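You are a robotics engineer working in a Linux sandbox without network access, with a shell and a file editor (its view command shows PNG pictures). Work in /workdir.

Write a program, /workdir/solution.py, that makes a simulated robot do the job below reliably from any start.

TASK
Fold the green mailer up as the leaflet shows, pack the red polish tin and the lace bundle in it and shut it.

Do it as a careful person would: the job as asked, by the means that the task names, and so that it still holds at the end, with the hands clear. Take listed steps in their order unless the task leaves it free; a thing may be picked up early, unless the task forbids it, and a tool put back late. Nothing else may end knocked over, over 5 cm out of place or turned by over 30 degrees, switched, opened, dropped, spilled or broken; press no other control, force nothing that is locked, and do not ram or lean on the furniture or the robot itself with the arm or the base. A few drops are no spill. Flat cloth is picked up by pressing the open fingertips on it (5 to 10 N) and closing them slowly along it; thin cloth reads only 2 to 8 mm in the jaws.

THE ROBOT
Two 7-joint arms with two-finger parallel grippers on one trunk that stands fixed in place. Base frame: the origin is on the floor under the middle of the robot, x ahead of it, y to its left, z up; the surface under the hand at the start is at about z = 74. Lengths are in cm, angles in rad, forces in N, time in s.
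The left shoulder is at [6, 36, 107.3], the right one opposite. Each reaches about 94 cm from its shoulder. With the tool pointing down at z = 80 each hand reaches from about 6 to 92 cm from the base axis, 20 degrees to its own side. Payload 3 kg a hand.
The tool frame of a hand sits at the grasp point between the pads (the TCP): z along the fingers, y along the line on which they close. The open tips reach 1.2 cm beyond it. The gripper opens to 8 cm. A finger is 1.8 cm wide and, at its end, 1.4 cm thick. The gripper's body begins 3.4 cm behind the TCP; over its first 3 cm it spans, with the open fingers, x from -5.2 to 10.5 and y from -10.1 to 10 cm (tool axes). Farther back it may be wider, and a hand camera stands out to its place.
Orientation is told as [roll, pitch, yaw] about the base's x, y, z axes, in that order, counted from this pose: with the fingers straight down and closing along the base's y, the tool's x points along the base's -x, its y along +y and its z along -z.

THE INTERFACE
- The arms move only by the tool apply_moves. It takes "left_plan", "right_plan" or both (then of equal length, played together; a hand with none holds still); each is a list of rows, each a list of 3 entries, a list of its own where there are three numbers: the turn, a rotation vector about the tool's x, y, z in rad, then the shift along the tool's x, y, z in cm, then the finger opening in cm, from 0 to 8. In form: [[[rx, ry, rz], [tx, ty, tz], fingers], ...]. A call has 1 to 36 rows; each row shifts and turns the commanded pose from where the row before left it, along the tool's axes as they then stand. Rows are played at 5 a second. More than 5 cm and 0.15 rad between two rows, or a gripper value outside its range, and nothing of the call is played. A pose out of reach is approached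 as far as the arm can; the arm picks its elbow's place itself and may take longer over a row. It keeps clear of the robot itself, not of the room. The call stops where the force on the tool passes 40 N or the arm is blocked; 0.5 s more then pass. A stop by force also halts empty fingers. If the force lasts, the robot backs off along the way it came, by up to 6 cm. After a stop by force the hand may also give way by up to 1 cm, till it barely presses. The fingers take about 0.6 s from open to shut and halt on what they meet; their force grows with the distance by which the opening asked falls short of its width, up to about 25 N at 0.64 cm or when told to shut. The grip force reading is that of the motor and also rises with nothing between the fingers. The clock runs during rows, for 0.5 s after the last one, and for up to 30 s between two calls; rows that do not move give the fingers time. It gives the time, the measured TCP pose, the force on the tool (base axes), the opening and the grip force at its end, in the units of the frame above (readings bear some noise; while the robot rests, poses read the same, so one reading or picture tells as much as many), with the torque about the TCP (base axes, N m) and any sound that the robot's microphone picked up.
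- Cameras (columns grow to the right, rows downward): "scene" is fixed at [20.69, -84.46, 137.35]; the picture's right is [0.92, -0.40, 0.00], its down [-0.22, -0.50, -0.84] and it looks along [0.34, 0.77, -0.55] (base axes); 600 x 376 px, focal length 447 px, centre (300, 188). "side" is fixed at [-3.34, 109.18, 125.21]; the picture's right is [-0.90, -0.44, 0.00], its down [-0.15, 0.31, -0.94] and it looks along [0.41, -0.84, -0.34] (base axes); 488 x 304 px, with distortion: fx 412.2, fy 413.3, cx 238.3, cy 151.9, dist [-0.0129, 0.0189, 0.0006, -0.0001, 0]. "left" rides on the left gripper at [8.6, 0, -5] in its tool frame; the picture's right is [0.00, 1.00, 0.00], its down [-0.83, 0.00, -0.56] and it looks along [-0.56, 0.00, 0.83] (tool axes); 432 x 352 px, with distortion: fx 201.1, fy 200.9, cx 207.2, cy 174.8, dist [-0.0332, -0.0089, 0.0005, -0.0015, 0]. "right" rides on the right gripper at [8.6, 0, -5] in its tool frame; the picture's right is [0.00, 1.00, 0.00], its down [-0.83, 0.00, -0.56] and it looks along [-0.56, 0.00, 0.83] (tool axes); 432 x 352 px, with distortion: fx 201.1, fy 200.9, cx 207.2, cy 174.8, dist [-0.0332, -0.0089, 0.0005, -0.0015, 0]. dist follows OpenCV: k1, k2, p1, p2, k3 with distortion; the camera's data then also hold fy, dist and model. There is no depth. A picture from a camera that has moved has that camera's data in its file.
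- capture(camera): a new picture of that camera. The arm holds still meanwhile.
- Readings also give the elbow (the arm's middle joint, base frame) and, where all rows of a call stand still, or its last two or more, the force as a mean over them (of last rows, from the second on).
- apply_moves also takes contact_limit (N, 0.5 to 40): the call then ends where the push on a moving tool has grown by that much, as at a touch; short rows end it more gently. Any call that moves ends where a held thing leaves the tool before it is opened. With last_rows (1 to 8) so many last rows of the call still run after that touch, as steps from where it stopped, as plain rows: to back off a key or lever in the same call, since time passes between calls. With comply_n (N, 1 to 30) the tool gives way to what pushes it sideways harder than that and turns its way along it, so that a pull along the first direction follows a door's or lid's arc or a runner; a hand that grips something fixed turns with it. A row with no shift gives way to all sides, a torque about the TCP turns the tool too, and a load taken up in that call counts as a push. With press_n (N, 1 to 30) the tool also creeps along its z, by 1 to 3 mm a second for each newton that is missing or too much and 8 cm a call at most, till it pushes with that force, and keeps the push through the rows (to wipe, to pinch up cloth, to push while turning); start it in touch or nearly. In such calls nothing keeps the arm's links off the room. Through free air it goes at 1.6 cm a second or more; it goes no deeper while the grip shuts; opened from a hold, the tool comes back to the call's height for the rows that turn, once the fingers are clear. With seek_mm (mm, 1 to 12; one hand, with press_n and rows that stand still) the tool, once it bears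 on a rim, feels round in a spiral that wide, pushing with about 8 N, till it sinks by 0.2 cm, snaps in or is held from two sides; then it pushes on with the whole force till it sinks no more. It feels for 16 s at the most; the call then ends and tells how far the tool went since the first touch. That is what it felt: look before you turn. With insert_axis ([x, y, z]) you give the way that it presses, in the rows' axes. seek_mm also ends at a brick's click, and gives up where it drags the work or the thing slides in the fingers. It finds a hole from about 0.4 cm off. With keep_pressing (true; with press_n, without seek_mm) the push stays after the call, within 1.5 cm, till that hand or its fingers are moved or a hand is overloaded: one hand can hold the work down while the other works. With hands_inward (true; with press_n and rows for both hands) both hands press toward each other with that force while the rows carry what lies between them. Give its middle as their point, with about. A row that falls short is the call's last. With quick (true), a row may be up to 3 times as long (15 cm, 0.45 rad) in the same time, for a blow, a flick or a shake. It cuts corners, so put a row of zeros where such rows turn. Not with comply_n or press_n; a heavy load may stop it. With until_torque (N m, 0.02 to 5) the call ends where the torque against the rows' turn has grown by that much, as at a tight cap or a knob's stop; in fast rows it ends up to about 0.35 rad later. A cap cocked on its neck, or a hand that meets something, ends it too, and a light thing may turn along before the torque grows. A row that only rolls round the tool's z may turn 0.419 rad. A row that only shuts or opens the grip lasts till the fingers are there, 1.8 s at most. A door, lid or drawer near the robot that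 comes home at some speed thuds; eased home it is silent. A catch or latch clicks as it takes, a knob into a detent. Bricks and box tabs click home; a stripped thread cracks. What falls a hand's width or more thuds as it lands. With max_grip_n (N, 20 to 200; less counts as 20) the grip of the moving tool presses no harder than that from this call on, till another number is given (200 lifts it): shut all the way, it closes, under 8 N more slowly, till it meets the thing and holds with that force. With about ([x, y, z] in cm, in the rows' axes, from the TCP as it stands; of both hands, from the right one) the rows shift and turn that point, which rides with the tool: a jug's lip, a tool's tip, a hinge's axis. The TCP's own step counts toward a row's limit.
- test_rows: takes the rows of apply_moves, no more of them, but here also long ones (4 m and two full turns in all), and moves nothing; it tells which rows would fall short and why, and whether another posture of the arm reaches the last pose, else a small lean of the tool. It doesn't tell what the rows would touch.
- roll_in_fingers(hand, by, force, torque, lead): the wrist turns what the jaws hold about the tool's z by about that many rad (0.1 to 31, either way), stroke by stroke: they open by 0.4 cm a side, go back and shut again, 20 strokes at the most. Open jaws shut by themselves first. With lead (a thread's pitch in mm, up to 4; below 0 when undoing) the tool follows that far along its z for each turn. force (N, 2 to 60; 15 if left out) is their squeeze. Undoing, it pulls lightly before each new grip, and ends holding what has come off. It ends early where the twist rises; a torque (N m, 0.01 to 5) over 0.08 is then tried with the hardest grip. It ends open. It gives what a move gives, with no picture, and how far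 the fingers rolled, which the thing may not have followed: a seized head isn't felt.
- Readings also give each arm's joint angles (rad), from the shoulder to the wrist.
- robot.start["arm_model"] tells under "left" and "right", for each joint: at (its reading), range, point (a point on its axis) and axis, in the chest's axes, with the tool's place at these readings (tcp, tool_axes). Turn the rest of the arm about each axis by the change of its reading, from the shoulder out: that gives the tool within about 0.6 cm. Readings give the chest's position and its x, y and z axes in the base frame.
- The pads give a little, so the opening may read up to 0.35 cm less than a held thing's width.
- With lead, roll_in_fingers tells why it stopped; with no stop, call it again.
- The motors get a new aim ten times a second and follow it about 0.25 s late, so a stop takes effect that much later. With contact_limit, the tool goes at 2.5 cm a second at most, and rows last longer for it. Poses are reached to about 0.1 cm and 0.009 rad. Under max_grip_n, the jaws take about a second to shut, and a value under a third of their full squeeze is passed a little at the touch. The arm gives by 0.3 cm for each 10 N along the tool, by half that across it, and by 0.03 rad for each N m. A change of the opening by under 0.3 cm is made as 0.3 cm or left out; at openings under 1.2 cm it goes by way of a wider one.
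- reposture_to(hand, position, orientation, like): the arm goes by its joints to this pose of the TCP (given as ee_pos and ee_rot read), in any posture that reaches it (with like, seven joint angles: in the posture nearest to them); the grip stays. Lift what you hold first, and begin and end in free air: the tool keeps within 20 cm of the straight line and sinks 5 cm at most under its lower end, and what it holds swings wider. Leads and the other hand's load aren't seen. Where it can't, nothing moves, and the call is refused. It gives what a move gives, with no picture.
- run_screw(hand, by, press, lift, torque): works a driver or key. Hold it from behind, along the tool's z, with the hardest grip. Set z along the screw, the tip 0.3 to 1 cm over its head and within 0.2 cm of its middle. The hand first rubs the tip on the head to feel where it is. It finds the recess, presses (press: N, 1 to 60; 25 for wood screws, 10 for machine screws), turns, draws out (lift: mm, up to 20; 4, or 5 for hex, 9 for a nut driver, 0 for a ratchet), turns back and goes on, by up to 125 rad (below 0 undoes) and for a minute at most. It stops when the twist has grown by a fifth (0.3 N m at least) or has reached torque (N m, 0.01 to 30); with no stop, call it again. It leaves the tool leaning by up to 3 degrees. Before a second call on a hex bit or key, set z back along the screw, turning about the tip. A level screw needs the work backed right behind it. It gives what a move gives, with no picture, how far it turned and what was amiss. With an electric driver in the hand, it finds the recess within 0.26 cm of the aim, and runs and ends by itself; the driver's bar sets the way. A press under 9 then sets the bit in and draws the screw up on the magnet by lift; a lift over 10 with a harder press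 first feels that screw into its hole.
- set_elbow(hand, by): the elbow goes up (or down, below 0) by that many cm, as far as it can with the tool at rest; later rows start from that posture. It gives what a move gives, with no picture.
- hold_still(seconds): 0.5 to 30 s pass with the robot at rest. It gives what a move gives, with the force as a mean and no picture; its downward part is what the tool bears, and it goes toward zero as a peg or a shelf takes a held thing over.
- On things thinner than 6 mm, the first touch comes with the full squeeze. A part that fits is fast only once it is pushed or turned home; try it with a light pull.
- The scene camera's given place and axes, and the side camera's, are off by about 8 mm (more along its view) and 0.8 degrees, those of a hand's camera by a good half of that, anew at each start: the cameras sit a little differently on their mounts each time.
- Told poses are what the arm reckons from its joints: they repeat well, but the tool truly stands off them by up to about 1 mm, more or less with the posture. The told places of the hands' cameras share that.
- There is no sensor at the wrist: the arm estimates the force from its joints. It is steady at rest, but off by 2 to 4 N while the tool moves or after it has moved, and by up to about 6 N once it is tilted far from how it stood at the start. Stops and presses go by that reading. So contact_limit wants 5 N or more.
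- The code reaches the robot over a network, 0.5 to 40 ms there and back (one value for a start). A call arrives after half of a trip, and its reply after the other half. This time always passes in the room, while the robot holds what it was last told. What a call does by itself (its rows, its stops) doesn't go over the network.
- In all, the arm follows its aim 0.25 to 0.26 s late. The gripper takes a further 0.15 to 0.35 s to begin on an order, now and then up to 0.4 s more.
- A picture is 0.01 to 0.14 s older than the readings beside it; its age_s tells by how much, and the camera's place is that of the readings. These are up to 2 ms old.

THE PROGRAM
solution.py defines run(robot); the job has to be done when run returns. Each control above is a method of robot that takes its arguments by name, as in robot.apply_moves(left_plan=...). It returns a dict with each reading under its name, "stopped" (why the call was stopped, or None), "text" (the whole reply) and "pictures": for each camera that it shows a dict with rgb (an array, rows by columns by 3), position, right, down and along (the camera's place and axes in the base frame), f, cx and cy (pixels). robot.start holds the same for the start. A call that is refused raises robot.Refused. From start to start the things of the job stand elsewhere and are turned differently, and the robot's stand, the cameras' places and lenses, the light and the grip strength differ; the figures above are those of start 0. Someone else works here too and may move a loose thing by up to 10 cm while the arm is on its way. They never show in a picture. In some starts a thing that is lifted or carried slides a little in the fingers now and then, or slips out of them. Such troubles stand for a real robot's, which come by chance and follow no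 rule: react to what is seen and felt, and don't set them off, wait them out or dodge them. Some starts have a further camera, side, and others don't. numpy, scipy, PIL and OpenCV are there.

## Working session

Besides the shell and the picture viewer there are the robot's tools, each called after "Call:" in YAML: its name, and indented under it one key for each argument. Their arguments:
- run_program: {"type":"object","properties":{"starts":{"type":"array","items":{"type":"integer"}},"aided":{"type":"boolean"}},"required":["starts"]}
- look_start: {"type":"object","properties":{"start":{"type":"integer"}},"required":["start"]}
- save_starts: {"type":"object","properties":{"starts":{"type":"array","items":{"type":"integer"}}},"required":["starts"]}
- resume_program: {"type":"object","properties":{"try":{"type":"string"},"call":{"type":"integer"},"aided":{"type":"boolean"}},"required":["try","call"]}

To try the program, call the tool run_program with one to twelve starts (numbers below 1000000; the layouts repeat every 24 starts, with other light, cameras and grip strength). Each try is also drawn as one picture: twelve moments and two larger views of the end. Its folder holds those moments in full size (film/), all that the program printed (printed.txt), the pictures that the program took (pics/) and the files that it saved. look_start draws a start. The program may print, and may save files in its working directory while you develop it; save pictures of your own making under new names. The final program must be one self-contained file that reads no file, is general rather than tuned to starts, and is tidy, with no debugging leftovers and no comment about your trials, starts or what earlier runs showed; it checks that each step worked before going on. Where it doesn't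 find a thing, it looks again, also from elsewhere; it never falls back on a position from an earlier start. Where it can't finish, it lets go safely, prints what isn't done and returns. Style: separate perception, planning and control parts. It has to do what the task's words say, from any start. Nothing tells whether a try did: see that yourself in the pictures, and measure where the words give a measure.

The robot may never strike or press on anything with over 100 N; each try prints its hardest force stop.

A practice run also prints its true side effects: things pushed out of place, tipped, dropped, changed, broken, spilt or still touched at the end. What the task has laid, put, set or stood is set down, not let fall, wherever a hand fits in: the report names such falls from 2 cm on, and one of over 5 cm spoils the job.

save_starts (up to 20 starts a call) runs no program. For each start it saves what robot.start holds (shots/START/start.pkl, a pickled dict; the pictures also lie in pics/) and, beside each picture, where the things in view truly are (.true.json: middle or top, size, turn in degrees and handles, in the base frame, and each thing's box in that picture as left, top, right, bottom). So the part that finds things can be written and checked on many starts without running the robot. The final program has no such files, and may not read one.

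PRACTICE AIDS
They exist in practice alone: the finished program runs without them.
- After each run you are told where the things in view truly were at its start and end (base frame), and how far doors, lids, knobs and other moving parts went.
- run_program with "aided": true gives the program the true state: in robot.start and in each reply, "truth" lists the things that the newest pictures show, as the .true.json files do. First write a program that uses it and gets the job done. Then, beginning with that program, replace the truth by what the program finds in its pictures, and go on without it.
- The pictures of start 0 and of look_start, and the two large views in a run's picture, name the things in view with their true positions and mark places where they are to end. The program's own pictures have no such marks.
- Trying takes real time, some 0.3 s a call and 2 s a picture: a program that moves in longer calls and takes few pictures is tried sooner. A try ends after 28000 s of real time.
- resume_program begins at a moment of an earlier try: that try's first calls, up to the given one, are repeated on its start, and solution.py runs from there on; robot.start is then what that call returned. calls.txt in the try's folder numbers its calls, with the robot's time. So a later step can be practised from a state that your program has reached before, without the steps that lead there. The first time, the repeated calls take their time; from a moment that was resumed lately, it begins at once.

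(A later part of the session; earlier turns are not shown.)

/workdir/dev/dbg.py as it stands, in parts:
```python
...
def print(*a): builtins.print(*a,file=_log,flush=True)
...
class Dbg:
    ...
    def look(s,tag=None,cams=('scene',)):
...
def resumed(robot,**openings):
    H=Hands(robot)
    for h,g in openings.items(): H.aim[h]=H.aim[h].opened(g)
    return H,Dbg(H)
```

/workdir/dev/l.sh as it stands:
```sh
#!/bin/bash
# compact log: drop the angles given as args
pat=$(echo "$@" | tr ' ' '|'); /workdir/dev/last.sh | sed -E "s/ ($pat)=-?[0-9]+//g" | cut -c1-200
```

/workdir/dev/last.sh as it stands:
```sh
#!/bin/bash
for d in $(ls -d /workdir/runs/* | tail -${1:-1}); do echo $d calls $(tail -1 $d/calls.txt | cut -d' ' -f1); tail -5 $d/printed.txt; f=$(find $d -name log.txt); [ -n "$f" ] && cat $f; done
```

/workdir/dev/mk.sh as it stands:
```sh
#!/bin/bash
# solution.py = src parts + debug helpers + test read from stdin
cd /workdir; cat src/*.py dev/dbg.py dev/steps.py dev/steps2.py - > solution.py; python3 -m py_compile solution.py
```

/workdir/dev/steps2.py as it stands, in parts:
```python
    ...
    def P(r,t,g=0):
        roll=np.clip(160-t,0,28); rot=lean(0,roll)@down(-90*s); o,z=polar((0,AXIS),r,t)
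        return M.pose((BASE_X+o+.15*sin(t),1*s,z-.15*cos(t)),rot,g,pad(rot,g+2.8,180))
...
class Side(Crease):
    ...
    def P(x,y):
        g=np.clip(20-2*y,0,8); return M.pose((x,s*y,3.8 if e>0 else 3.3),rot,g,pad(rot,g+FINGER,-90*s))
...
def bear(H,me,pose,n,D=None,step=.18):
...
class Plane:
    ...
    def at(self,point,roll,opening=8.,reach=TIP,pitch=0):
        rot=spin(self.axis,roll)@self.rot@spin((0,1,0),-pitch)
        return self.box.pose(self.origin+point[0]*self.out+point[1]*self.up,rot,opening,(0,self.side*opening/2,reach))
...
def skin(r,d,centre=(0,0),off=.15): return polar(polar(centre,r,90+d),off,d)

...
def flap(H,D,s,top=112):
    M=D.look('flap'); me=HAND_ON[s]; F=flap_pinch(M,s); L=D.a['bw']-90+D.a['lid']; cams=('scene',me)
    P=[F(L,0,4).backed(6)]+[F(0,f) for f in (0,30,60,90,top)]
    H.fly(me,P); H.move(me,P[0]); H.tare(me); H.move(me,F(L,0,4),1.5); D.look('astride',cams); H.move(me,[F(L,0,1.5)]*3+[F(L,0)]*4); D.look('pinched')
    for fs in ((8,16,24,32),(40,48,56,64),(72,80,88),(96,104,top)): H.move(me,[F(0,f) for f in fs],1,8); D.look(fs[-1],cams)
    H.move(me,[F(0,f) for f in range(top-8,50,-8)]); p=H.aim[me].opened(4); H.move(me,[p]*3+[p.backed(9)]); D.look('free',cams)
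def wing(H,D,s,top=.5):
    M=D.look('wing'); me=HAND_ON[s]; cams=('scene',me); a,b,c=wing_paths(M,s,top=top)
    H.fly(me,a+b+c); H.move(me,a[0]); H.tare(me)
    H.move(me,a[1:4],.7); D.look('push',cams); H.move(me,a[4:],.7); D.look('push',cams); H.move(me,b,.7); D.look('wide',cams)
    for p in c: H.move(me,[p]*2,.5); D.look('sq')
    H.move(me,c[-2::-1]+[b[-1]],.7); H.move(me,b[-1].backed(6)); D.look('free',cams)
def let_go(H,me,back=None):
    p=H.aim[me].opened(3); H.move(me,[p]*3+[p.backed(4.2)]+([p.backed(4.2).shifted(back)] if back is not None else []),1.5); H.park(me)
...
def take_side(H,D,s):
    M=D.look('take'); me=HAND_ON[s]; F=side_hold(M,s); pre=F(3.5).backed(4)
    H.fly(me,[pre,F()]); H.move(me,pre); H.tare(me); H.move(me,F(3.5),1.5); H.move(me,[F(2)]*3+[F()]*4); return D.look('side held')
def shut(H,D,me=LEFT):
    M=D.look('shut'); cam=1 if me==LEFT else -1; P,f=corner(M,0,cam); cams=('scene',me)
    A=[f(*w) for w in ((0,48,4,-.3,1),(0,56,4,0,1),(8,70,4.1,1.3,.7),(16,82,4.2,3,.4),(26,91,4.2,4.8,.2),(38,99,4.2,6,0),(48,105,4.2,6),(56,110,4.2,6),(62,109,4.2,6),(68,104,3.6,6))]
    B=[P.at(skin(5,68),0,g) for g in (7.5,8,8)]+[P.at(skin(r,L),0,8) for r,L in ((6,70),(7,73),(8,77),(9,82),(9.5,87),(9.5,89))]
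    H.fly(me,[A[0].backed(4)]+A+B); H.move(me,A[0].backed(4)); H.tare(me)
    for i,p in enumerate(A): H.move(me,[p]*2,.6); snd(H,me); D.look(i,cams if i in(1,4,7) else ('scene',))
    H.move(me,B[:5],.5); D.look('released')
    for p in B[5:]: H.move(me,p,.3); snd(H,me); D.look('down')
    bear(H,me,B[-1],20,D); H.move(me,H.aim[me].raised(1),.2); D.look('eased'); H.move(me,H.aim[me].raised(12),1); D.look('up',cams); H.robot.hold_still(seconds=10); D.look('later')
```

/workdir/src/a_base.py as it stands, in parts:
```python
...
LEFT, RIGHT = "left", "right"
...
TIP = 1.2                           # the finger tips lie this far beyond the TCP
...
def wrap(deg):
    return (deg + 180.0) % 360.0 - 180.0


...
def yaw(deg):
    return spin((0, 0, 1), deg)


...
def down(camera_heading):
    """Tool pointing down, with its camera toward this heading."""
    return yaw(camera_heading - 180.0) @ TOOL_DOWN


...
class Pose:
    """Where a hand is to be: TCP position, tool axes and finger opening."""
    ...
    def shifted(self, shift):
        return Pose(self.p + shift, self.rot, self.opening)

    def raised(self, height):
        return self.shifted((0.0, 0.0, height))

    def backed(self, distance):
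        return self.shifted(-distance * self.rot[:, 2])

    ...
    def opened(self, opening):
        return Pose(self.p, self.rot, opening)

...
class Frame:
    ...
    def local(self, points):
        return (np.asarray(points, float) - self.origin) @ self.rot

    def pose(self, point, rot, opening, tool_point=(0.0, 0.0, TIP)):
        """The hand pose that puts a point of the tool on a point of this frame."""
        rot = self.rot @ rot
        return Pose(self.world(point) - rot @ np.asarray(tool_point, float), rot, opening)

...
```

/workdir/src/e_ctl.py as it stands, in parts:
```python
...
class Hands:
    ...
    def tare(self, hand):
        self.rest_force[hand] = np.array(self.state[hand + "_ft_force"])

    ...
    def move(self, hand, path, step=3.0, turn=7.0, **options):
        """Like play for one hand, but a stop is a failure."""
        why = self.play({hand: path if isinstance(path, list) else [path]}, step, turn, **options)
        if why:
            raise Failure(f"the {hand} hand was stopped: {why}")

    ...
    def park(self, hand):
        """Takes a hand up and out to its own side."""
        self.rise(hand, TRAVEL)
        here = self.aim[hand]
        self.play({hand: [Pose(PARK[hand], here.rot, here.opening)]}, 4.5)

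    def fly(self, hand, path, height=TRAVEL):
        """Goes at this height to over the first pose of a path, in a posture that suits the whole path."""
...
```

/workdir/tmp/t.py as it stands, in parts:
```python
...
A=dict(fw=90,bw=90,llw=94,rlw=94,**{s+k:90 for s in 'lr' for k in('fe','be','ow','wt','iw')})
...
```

```bash
cd /workdir; python3 - <<'E'
s=open('dev/steps2.py').read()
a=s.index('    B=[P.at(skin(5,68)'); b=s.index('    H.fly(me,[A[0].backed(4)]+A+B)')
s=s[:a]+'''    B=[P.at(skin(5,68),-10,g) for g in (7,7.5,8,8)]+[P.at(skin(5,L),r,8) for L,r in ((72,-8),(77,-5),(82,-2),(87,0),(90,0))]
'''+s[b:]
s=s.replace("bear(H,me,B[-1],20,D); H.move(me,H.aim[me].raised(1),.2)","bear(H,me,B[-1],15,D); H.move(me,H.aim[me].raised(1),.2)").replace('(48,105,4.2,6),(56,110,4.2,6),(62,109,4.2,6),(68,104,3.6,6)','(48,103,4.2,6),(56,107,4.2,6),(62,107,4.2,6),(68,103,3.6,6)')
s+='''
def pack(H,D):
    M=D.look('pack',('scene','left','right')); T=D.T['red polish tin']; L=D.T['lace bundle']; print(T,L)
    c=np.array(L['centre']); h=L['yaw']; h=h if abs(wrap(h-210))<90 else h+180
    pick=Pose((*(c+3*yaw(h)[:,0])[:2],74+.55+TIP),down(h),5); me=RIGHT
    put=lambda x,z,g=0: M.pose((x,-4.4,z),down(208),g)
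    H.fly(me,[pick,pick.raised(20),put(-2.2,9)]); H.move(me,pick.raised(3)); H.move(me,pick,1); H.move(me,[pick.opened(0)]*3,max_grip_n=20); D.look('gripped',('scene',me))
    H.move(me,[pick.opened(0).raised(9),put(-6,10),put(-2.8,8),put(-1.9,7.6)],2,6,carrying=True); D.look('over',('scene',me)); H.tare(me)
    H.move(me,[put(-1.9,3),put(-2,2.2)],.6); D.look('down',('scene',me)); print(M.local(D.T['lace bundle']['centre']))
    H.move(me,[put(-2,2.2,3.1)]*4+[put(-2.2,9,3.1)],1); M=D.look('put',('scene',me)); print(M.local(D.T['lace bundle']['centre']),D.T['lace bundle']['yaw']); H.park(me)
    me=LEFT; c=np.array(T['centre']); pick=Pose((*c[:2],74+.7+TIP),down(170),8); put=lambda z,g=0: M.pose((-1.2,3.2,z),down(180),g)
    H.fly(me,[pick,pick.raised(20),put(9)]); H.move(me,pick.raised(3)); H.move(me,pick,1); H.move(me,[pick.opened(0)]*3,max_grip_n=20); D.look('gripped',('scene',me))
    H.move(me,[pick.opened(0).raised(9),put(9).shifted(M.rot@(-3,8,0)),put(9)],2,6,carrying=True); H.tare(me); H.move(me,[put(3),put(2.2)],.6); D.look('down',('scene',me)); print(M.local(D.T['red polish tin']['centre']))
    H.move(me,[put(2.2,6)]*4+[put(9,6)],1); M=D.look('put',('scene',me)); print(M.local(D.T['red polish tin']['centre'])); H.park(me)
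'''
open('dev/steps2.py','w').write(s)
E
dev/mk.sh <<'E'
@guarded
def run(robot):
    H,D=resumed(robot,left=0,right=3)
    H.park(RIGHT); let_go(H,LEFT); pack(H,D)
    take_side(H,D,-1); flap(H,D,1,104); wing(H,D,1); H.park(LEFT); let_go(H,RIGHT); take_side(H,D,1); wing(H,D,-1); H.park(RIGHT); let_go(H,LEFT); shut(H,D)
E
```

```text
(no output)
```

Call:
resume_program:
  try: "067_start13"
  call: 507
  aided: true

```text
start 13: the program ran to its end; ended at 477 s after 14 calls; force stops 1, the hardest at 48 N; side effects: none; picture: runs/075_start13/film.png
truly, at the start (base frame, cm): green mailer middle [51.3, 9.3, 74.1], turned -83.0 degrees; red polish tin middle [58.0, 37.8, 75.0], turned -47.0 degrees; green mailer inside top [51.7, 9.4, 74.3], turned -83.0 degrees; lace bundle middle [46.5, -24.9, 74.8], turned -71.0 degrees; green mailer right back ear middle [61.3, -1.5, 74.1], turned to 0.0 degrees (shut 90.0, open 0.0); green mailer right inner wall middle [53.7, -10.4, 74.1], turned to 0.0 degrees (shut 90.0, open 0.0); green mailer right wall top middle [53.3, -7.0, 74.1], turned to 0.0 degrees (shut 90.0, open 0.0); green mailer right lid wing middle [70.0, 0.5, 74.1], turned to 0.0 degrees (shut 90.0, open 0.0); green mailer right outer wall middle [52.8, -3.6, 74.1], turned to -0.0 degrees (shut 90.0, open 0.0); green mailer left inner wall middle [48.8, 29.1, 74.1], turned to 0.0 degrees (shut 90.0, open 0.0); green mailer left wall top middle [49.2, 25.7, 74.1], turned to 0.0 degrees (shut 90.0, open 0.0); green mailer left back ear middle [58.4, 22.3, 74.1], turned to 0.0 degrees (shut 90.0, open 0.0); green mailer left outer wall middle [49.7, 22.2, 74.1], turned to -0.0 degrees (shut 90.0, open 0.0); leaflet middle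 [84.8, -32.5, 87.3], turned -77.0 degrees; green mailer left lid wing middle [67.3, 22.4, 74.1], turned to 0.0 degrees (shut 90.0, open 0.0); green mailer right front ear middle [44.1, -3.6, 74.1], turned to -0.0 degrees (shut 90.0, open 0.0)
truly, at the end (base frame, cm): green mailer middle [51.9, 10.0, 74.1], turned -90.0 degrees; red polish tin middle [58.0, 37.8, 75.0], turned -47.0 degrees; green mailer inside top [52.3, 10.0, 74.3], turned -90.0 degrees; lace bundle middle [48.0, -31.0, 74.8], turned -72.0 degrees; green mailer right outer wall middle [51.9, 0.1, 77.3], turned to 89.6 degrees (shut 90.0, open 0.0); green mailer right wall top middle [51.9, 0.4, 80.5], turned to 88.9 degrees (shut 90.0, open 0.0); green mailer right inner wall middle [51.9, 0.8, 77.4], turned to 90.5 degrees (shut 90.0, open 0.0); green mailer right lid wing middle [57.6, -1.1, 86.0], turned to 0.5 degrees (shut 90.0, open 0.0); green mailer left lid wing middle [57.7, 20.9, 86.0], turned to -1.0 degrees (shut 90.0, open 0.0); green mailer left wall top middle [52.0, 19.5, 80.5], turned to 88.3 degrees (shut 90.0, open 0.0); green mailer tuck flap middle [57.6, 9.9, 94.2], turned to 1.0 degrees (shut 90.0, open 0.0); leaflet middle [84.8, -32.5, 87.3], turned -77.0 degrees; green mailer front wall middle [46.3, 10.0, 77.3], turned to 89.9 degrees (shut 90.0, open 0.0); green mailer left outer wall middle [52.0, 19.8, 77.3], turned to 89.6 degrees (shut 90.0, open 0.0); green mailer left inner wall middle [52.0, 19.1, 77.4], turned to 91.1 degrees (shut 90.0, open 0.0); green mailer back wall middle [57.6, 9.9, 77.3], turned to 89.3 degrees (shut 90.0, open 0.0)
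truly, parts that move: green mailer right back ear turns from 90 (shut) to 0 (open) degrees: 0 at the start, 0 to 0 on the way, 0 at the end; green mailer right inner wall turns from 90 (shut) to 0 (open) degrees: 0 at the start, 0 to 90.5 on the way, 90.5 at the end; green mailer right wall top turns from 90 (shut) to 0 (open) degrees: 0 at the start, 0 to 88.9 on the way, 88.9 at the end; green mailer right lid wing turns from 90 (shut) to 0 (open) degrees: 0 at the start, 0 to 0.5 on the way, 0.5 at the end; green mailer right outer wall turns from 90 (shut) to 0 (open) degrees: -0 at the start, -0 to 89.6 on the way, 89.6 at the end; green mailer left inner wall turns from 90 (shut) to 0 (open) degrees: 0 at the start, 0 to 91.1 on the way, 91.1 at the end; green mailer left wall top turns from 90 (shut) to 0 (open) degrees: 0 at the start, 0 to 88.3 on the way, 88.3 at the end; green mailer left back ear turns from 90 (shut) to 0 (open) degrees: 0 at the start, 0 to 0 on the way, 0 at the end
```

```bash
cd /workdir; dev/l.sh fw lbe lfe liw low lwt rbe rfe riw row rwt | grep -v "grip.*\[\]" | grep -vE "^(sq|push|wide|32|64|88) "
```

```text
/workdir/runs/075_start13 calls 521
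pack | | 51.9 10.0 z74.1 yaw0 tilt0 | L[ 1  1 -1]/2.99 R[0 0 0]/2.95 t467
{'name': 'red polish tin', 'centre': [58.0, 37.8, 75.0], 'size': [5.4, 5.4, 2.0], 'yaw': -47.0, 'tilt': 0, 'foot_top_z': [74.0, 76.0]} {'name': 'lace bundle', 'centre': [46.5, -24.9, 74.8], 'size': [1
   fly right 0.70 0.46 [-1.53  1.16  2.08  2.32 -0.93  1.63 -0.99]
                                ~~~~^^^^^
  File "solution.py", line 833, in pack
    H.fly(me,[pick,pick.raised(20),put(-2.2,9)]); H.move(me,pick.raised(3)); H.move(me,pick,1); H.move(me,[pick.opened(0)]*3,max_grip_n=20); D.look('gripped',('scene',me))
                                                                                                ~~~~~~^^^^^^^^^^^^^^^^^^^^^^^^^^^^^^^^^^^^^
  File "solution.py", line 285, in move
    raise Failure(f"the {hand} hand was stopped: {why}")
<run_path>.Failure: the right hand was stopped: stopped in row 1 (right hand): the force on the tool passed its limit at 48 N (the readings are from after the stop); the commanded pose is now the meas
```

```bash
cd /workdir; ls; ls src dev; wc -l src/* dev/*.py
```

```text
__pycache__
dev
pics
runs
shots
solution.py
src
start0
tmp
dev:
dbg.py
geo.py
kin.py
l.sh
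last.sh
lay.py
lib0.py
mk.sh
mont.py
off.py
sd.py
steps.py
steps2.py
top.py
vis.py

src:
a_base.py
c_arm.py
e_ctl.py
f_fold.py
  147 src/a_base.py
   72 src/c_arm.py
  114 src/e_ctl.py
   49 src/f_fold.py
   50 dev/dbg.py
   64 dev/geo.py
   29 dev/kin.py
    9 dev/lay.py
  121 dev/lib0.py
   12 dev/mont.py
    6 dev/off.py
   41 dev/sd.py
  145 dev/steps.py
  263 dev/steps2.py
   12 dev/top.py
   19 dev/vis.py
 1153 total
```

```bash
cd /workdir; cat src/*.py
```

```text
"""Fold a flat mailer blank into a box, pack a tin and a lace bundle in it and shut it.

Units are cm, N and degrees. The mailer frame has its origin on the table under the middle of
the box's base, X toward the lid, Y to the left of X and Z up.
"""
import re

import cv2
import numpy as np
from scipy.optimize import least_squares
from scipy.spatial.transform import Rotation

LEFT, RIGHT = "left", "right"
OTHER = {LEFT: RIGHT, RIGHT: LEFT}
HAND_ON = {1: LEFT, -1: RIGHT}      # the hand that works on the +Y and on the -Y side
TOOL_DOWN = np.diag([-1.0, 1.0, -1.0])
TIP = 1.2                           # the finger tips lie this far beyond the TCP
TRAVEL = 103.0                      # a hand at this height passes over everything on the table
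PARK = {LEFT: (48.0, 42.0, 108.0), RIGHT: (48.0, -30.0, 110.0)}
FINGER = 1.4                        # thickness of a finger at its tip


class Failure(Exception):
    """A step could not be done."""


# =================================================================================== geometry

def sin(deg):
    return np.sin(np.radians(deg))


def cos(deg):
    return np.cos(np.radians(deg))


def wrap(deg):
    return (deg + 180.0) % 360.0 - 180.0


def spin(axis, deg):
    """Rotation matrix about a unit axis."""
    x, y, z = axis
    k = np.array([[0.0, -z, y], [z, 0.0, -x], [-y, x, 0.0]])
    return np.eye(3) + sin(deg) * k + (1.0 - cos(deg)) * k @ k


def yaw(deg):
    return spin((0, 0, 1), deg)


def rotvec(matrix):
    return Rotation.from_matrix(matrix).as_rotvec()


def down(camera_heading):
    """Tool pointing down, with its camera toward this heading."""
    return yaw(camera_heading - 180.0) @ TOOL_DOWN


def lean(heading, deg):
    """Rotation that tips the top of the tool toward this heading."""
    return spin((-sin(heading), cos(heading), 0.0), deg)


def pad(rot, opening, heading, along=TIP):
    """Tool coordinates of a point on the pad of the finger that lies toward this heading."""
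    side = np.sign(rot[:, 1] @ (cos(heading), sin(heading), 0.0))
    return np.array([0.0, side * opening / 2.0, along])


def lowest_tip(rot, opening):
    """Height of the lowest corner of the finger tips over the point midway between them."""
    reach = opening / 2.0 + FINGER
    return -0.88 * abs(rot[2, 0]) - reach * abs(rot[2, 1])


class Pose:
    """Where a hand is to be: TCP position, tool axes and finger opening."""

    def __init__(self, position, rot, opening):
        self.p, self.rot, self.opening = np.array(position, float), rot, float(opening)

    def shifted(self, shift):
        return Pose(self.p + shift, self.rot, self.opening)

    def raised(self, height):
        return self.shifted((0.0, 0.0, height))

    def backed(self, distance):
        return self.shifted(-distance * self.rot[:, 2])

    def pitched(self, deg):
        """Turned about the closing line, so that the tool leans toward its camera."""
        return Pose(self.p, self.rot @ spin((0, 1, 0), -deg), self.opening)

    def opened(self, opening):
        return Pose(self.p, self.rot, opening)

    def toward(self, other, share):
        turn = Rotation.from_rotvec(rotvec(self.rot.T @ other.rot) * share).as_matrix()
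        return Pose(self.p + (other.p - self.p) * share, self.rot @ turn, other.opening)

    def steps_to(self, other, step, turn):
        angle = np.degrees(np.linalg.norm(rotvec(self.rot.T @ other.rot)))
        return int(max(1, np.ceil(max(np.linalg.norm(other.p - self.p) / step, angle / turn) - 1e-6)))


class Frame:
    """A frame that stands on the table."""

    def __init__(self, origin, heading):
        self.origin, self.heading, self.rot = np.array(origin, float), float(heading), yaw(heading)

    def world(self, points):
        return np.asarray(points, float) @ self.rot.T + self.origin

    def local(self, points):
        return (np.asarray(points, float) - self.origin) @ self.rot

    def pose(self, point, rot, opening, tool_point=(0.0, 0.0, TIP)):
        """The hand pose that puts a point of the tool on a point of this frame."""
        rot = self.rot @ rot
        return Pose(self.world(point) - rot @ np.asarray(tool_point, float), rot, opening)

    def carried(self, pose, goal):
        """A hand pose that moves along when this frame moves to the goal frame."""
        return Pose(goal.world(self.local(pose.p)), goal.rot @ self.rot.T @ pose.rot, pose.opening)

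    def toward(self, other, share):
        return Frame(self.origin + (other.origin - self.origin) * share,
                     self.heading + wrap(other.heading - self.heading) * share)


def polar(centre, radius, deg):
    """(outward, up) of a point on a panel that is folded up by deg about a crease at centre."""
    return centre[0] + radius * cos(deg), centre[1] + radius * sin(deg)


def dense(start, path, step, turn):
    poses = []
    for goal in path:
        n = start.steps_to(goal, step, turn)
        poses += [start.toward(goal, (i + 1) / n) for i in range(n)]
        start = goal
    return poses


# ============================================================================ planning: arms

class Kinematics:
    """One arm, from the model that the robot tells at the start."""

    def __init__(self, start, hand):
        model = start["arm_model"][hand]
        axes, chest = np.array(start["chest axes"]).T, np.array(start["chest position"])
        self.zero, self.limits = np.array(model["at"]), np.array(model["range"])
        self.points = np.array(model["point"]) @ axes.T + chest
        self.axes = np.array(model["axis"]) @ axes.T
        self.axes /= np.linalg.norm(self.axes, axis=1)[:, None]
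        self.tcp, self.tool = axes @ model["tcp"] + chest, axes @ np.array(model["tool_axes"]).T
        self.side = 1.0 if hand == LEFT else -1.0

    def forward(self, q):
        rot, shift, points, axes = np.eye(3), np.zeros(3), [], []
        turns = Rotation.from_rotvec(self.axes * (q - self.zero)[:, None]).as_matrix()
        for turn, point, axis in zip(turns, self.points, self.axes):
            points.append(rot @ point + shift)
            axes.append(rot @ axis)
            shift, rot = shift + rot @ (point - turn @ point), rot @ turn
        return rot @ self.tcp + shift, rot @ self.tool, np.array(points), np.array(axes)

    def solve(self, pose, q, rounds=8, swivel=None):
        """Least joint motion from q to the pose; with swivel, the elbow is drawn that far out."""
        for i in range(rounds):
            p, rot, points, axes = self.forward(q)
            error = np.r_[(pose.p - p) / 30.0, rotvec(pose.rot @ rot.T)]
            steering = swivel is not None and i < rounds - 6
            if np.linalg.norm(error) < 1e-3 and not steering:
                break
            jac = np.vstack([np.cross(axes, p - points).T / 30.0, axes.T])
            inverse = jac.T @ np.linalg.inv(jac @ jac.T + 1e-3 * np.eye(6))
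            step = inverse @ error
            if steering:
                step += (np.eye(7) - inverse @ jac)[:, 2] * (swivel - q[2])
            q = np.clip(q + step * min(1.0, 0.5 / (np.abs(step).max() + 1e-9)), *self.limits.T)
        return q, np.linalg.norm(error), points

    def ease(self, q, points):
        """How far a posture is from joint limits, singular wrists and a low or inward elbow."""
        limit = np.minimum(q - self.limits[:, 0], self.limits[:, 1] - q).min()
        elbow = points[3] - points[0]
        return min(limit + 0.25, 0.8 * q[5], (elbow[2] + 10.0) / 25.0, (self.side * elbow[1] + 25.0) / 25.0)

    def follow(self, q, poses):
        """The worst ease along a path that is tracked from q, and the last posture."""
        worst = 9.0
        for pose in poses:
            q, error, points = self.solve(pose, q)
            worst = min(worst, self.ease(q, points) if error < 4e-3 else -error)
            if worst < 0.0:
                break
        return worst, q

    def posture_for(self, path):
        """The best posture in which to begin a path, with its score (below 0: out of reach)."""
        poses = dense(path[0], path, 8.0, 20.0)
        best = (-9.0, None)
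        for swivel in (1.1, 0.7, 0.2):
            for roll, twist in ((-1.0, -2.4), (-1.0, 0.6), (1.0, -0.8)):
                seed = np.array([0.2 - 0.5 * swivel, 0.4 + 0.6 * swivel, swivel, 2.0, roll * swivel, 1.1, twist])
                q, _, _ = self.solve(path[0], seed, 24, swivel)
                score = self.follow(q, poses)[0]
                if score > best[0] + 0.02:
                    best = (score, q)
            if best[0] > 0.6:
                break
        return best


# ============================================================================ control: hands

class Hands:
    """Moves the two hands through poses in the base frame."""

    STIFFNESS = 28.0    # N for each cm that a hand is sent into what it touches

    def __init__(self, robot):
        self.robot, self.state = robot, robot.start
        self.arm = {hand: Kinematics(robot.start, hand) for hand in OTHER}
        self.aim = {hand: self.measured(hand) for hand in OTHER}
        self.rest_force = {hand: np.zeros(3) for hand in OTHER}

    def measured(self, hand):
        rot = Rotation.from_euler("xyz", self.state[hand + "_ee_rot"]).as_matrix() @ TOOL_DOWN
        return Pose(self.state[hand + "_ee_pos"], rot, np.clip(self.opening(hand), 0.0, 8.0))

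    def opening(self, hand):
        return self.state[hand + "_opening"]

    def joints(self, hand):
        return np.array(self.state[hand + "_joint angles"])

    def force(self, hand):
        return np.array(self.state[hand + "_ft_force"]) - self.rest_force[hand]

    def tare(self, hand):
        self.rest_force[hand] = np.array(self.state[hand + "_ft_force"])

    def play(self, paths, step=3.0, turn=7.0, carrying=False, **options):
        """Plays paths (hand: poses, equally many for both). Tells why it stopped early, if it did."""
        rows = {hand: [] for hand in paths}
        last = {hand: self.aim[hand] for hand in paths}
        for goals in zip(*paths.values()):
            goals = dict(zip(paths, goals))
            n = max(last[hand].steps_to(goals[hand], step, turn) for hand in paths)
            for hand in paths:
                rows[hand] += [last[hand].toward(goals[hand], (i + 1) / n) for i in range(n)]
            last = goals
        while any(rows.values()):
            total = len(next(iter(rows.values())))
            size = -(-total // -(-total // 36))
            plans = {hand + "_plan": [self.row(hand, pose) for pose in rows[hand][:size]] for hand in paths}
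            self.state = self.robot.apply_moves(**plans, **options)
            why = self.state["stopped"] or next((key for key in self.state if "out of reach" in key), None)
            if why:
                size = min(size, int(re.search(r"row (\d+)|$", why).group(1) or size))
                for hand in paths:
                    self.aim[hand] = self.measured(hand).opened(rows[hand][size - 1].opening)
                if carrying or "held thing left" not in why:
                    return why
                for hand in paths:      # a panel that springs off the pads is no reason to stop
                    rows[hand].insert(size, rows[hand][size - 1])
            rows = {hand: poses[size:] for hand, poses in rows.items()}
        return None

    def row(self, hand, pose):
        here, self.aim[hand] = self.aim[hand], pose
        return [rotvec(here.rot.T @ pose.rot).tolist(), (here.rot.T @ (pose.p - here.p)).tolist(), pose.opening]

    def move(self, hand, path, step=3.0, turn=7.0, **options):
        """Like play for one hand, but a stop is a failure."""
        why = self.play({hand: path if isinstance(path, list) else [path]}, step, turn, **options)
        if why:
            raise Failure(f"the {hand} hand was stopped: {why}")

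    def grip(self, hand, opening, **options):
        self.move(hand, self.aim[hand].opened(opening), **options)

    def press(self, hand, newtons, travel=1.2):
        """Sends the hand down (or up) until it bears on the work with this force."""
        start = self.aim[hand].p[2]
        for _ in range(8):
            missing = newtons - self.force(hand)[2]
            room = travel - (start - self.aim[hand].p[2])
            if abs(missing) < 2.5 or room < 0.05:
                break
            self.move(hand, self.aim[hand].raised(-min(room, np.clip(missing / self.STIFFNESS, -0.6, 0.6))), 0.15)
        return self.force(hand)[2] > 0.6 * newtons

    def rise(self, hand, height):
        """Straight up to this height, as far as the arm reaches."""
        if self.aim[hand].p[2] < height - 0.5:
            self.play({hand: [self.aim[hand].raised(height - self.aim[hand].p[2])]}, 4.5)

    def park(self, hand):
        """Takes a hand up and out to its own side."""
        self.rise(hand, TRAVEL)
        here = self.aim[hand]
        self.play({hand: [Pose(PARK[hand], here.rot, here.opening)]}, 4.5)

    def fly(self, hand, path, height=TRAVEL):
        """Goes at this height to over the first pose of a path, in a posture that suits the whole path."""
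        arm = self.arm[hand]
        over = path[0].raised(max(0.0, height - path[0].p[2]))
        self.rise(hand, over.p[2])
        direct, _ = arm.follow(self.joints(hand), dense(self.aim[hand], [over] + path, 8.0, 20.0))
        if direct < 0.5:
            parked = Pose(PARK[hand], over.rot, over.opening)
            score, q = arm.posture_for([parked, over] + path)
            self.trace(hand, score, direct, q)
            if max(score, direct) < 0.0:
                raise Failure(f"the {hand} hand cannot reach its work")
            if score > direct + 0.1 or direct < 0.0:
                self.park(hand)
                angles = Rotation.from_matrix(over.rot @ TOOL_DOWN.T).as_euler("xyz")
                self.state = self.robot.reposture_to(hand=hand, position=parked.p.tolist(),
                                                     orientation=angles.tolist(), like=q.tolist())
                self.aim[hand] = self.measured(hand).opened(self.aim[hand].opening)
        self.move(hand, over, 4.5, 8.0)

    def trace(self, hand, score, direct, q): print('   fly', hand, '%.2f %.2f' % (score, direct), q)



# ======================================================================= planning: the folds

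BASE_X, BASE_Y = 5.65, 9.83                  # creases round the base
WALL, ROLL, SIDE_TIP, FLAP_TIP = 6.27, 16.8, 22.8, 28.5
AXIS = 0.15                                  # height of the creases over the table


def base_hold(box, x, y, camera, tilt, opening, height=0.3):
    """Finger tips on the base of the box, the tool leaning toward its camera."""
    rot = lean(camera, tilt) @ down(camera)
    return box.pose((x, y, height - lowest_tip(rot, opening)), rot, opening)


class Crease:
    """Hand poses for a panel that folds up about a level crease, with the fingers closing across it.

    The panel lies toward heading, the crease is offset from the middle of the base, and the hand
    works at the place along (to the left of heading).
    """

    def __init__(self, box, heading, offset, along, camera):
        self.box, self.heading, self.offset, self.along, self.camera = box, heading, offset, along, camera

    def at(self, out, up, roll, opening=8.0, reach=TIP):
        """The outer pad, at reach along the finger, on a point beyond the crease."""
        rot = lean(self.heading, roll) @ down(self.camera)
        point = yaw(self.heading) @ (self.offset + out, self.along, up)
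        return self.box.pose(point, rot, opening, pad(rot, opening, self.heading, reach))

    def pad(self, radius, deg, roll, opening=8.0, reach=TIP):
        return self.at(*polar((0.0, AXIS), radius, deg), roll, opening, reach)

    def pinch(self, radius, deg, opening=0.0):
        """The fingers astride the panel, with the TCP at this radius."""
        return self.pad(radius, deg, 90.0 - deg, 0.0, 0.0).opened(opening)

    def closing(self, radius, deg):
        """From the outer pad flat on the panel to a pinch."""
        return [self.pad(radius, deg - 2.0, 90.0 - deg, opening, 0.0) for opening in (8, 6.5, 5, 3.5, 2, 1.5, 1.5)
                ] + [self.pinch(radius, deg)] * 3


def tilted(box, pose, heading, offset, deg):
    """A hand pose turned about a line on the table, so that what lies toward heading rises."""
    turn = lean(box.heading + heading, -deg)
    pivot = box.world(yaw(heading) @ (offset, 0.0, 0.0))
    return Pose(pivot + turn @ (pose.p - pivot), turn @ pose.rot, pose.opening)
```

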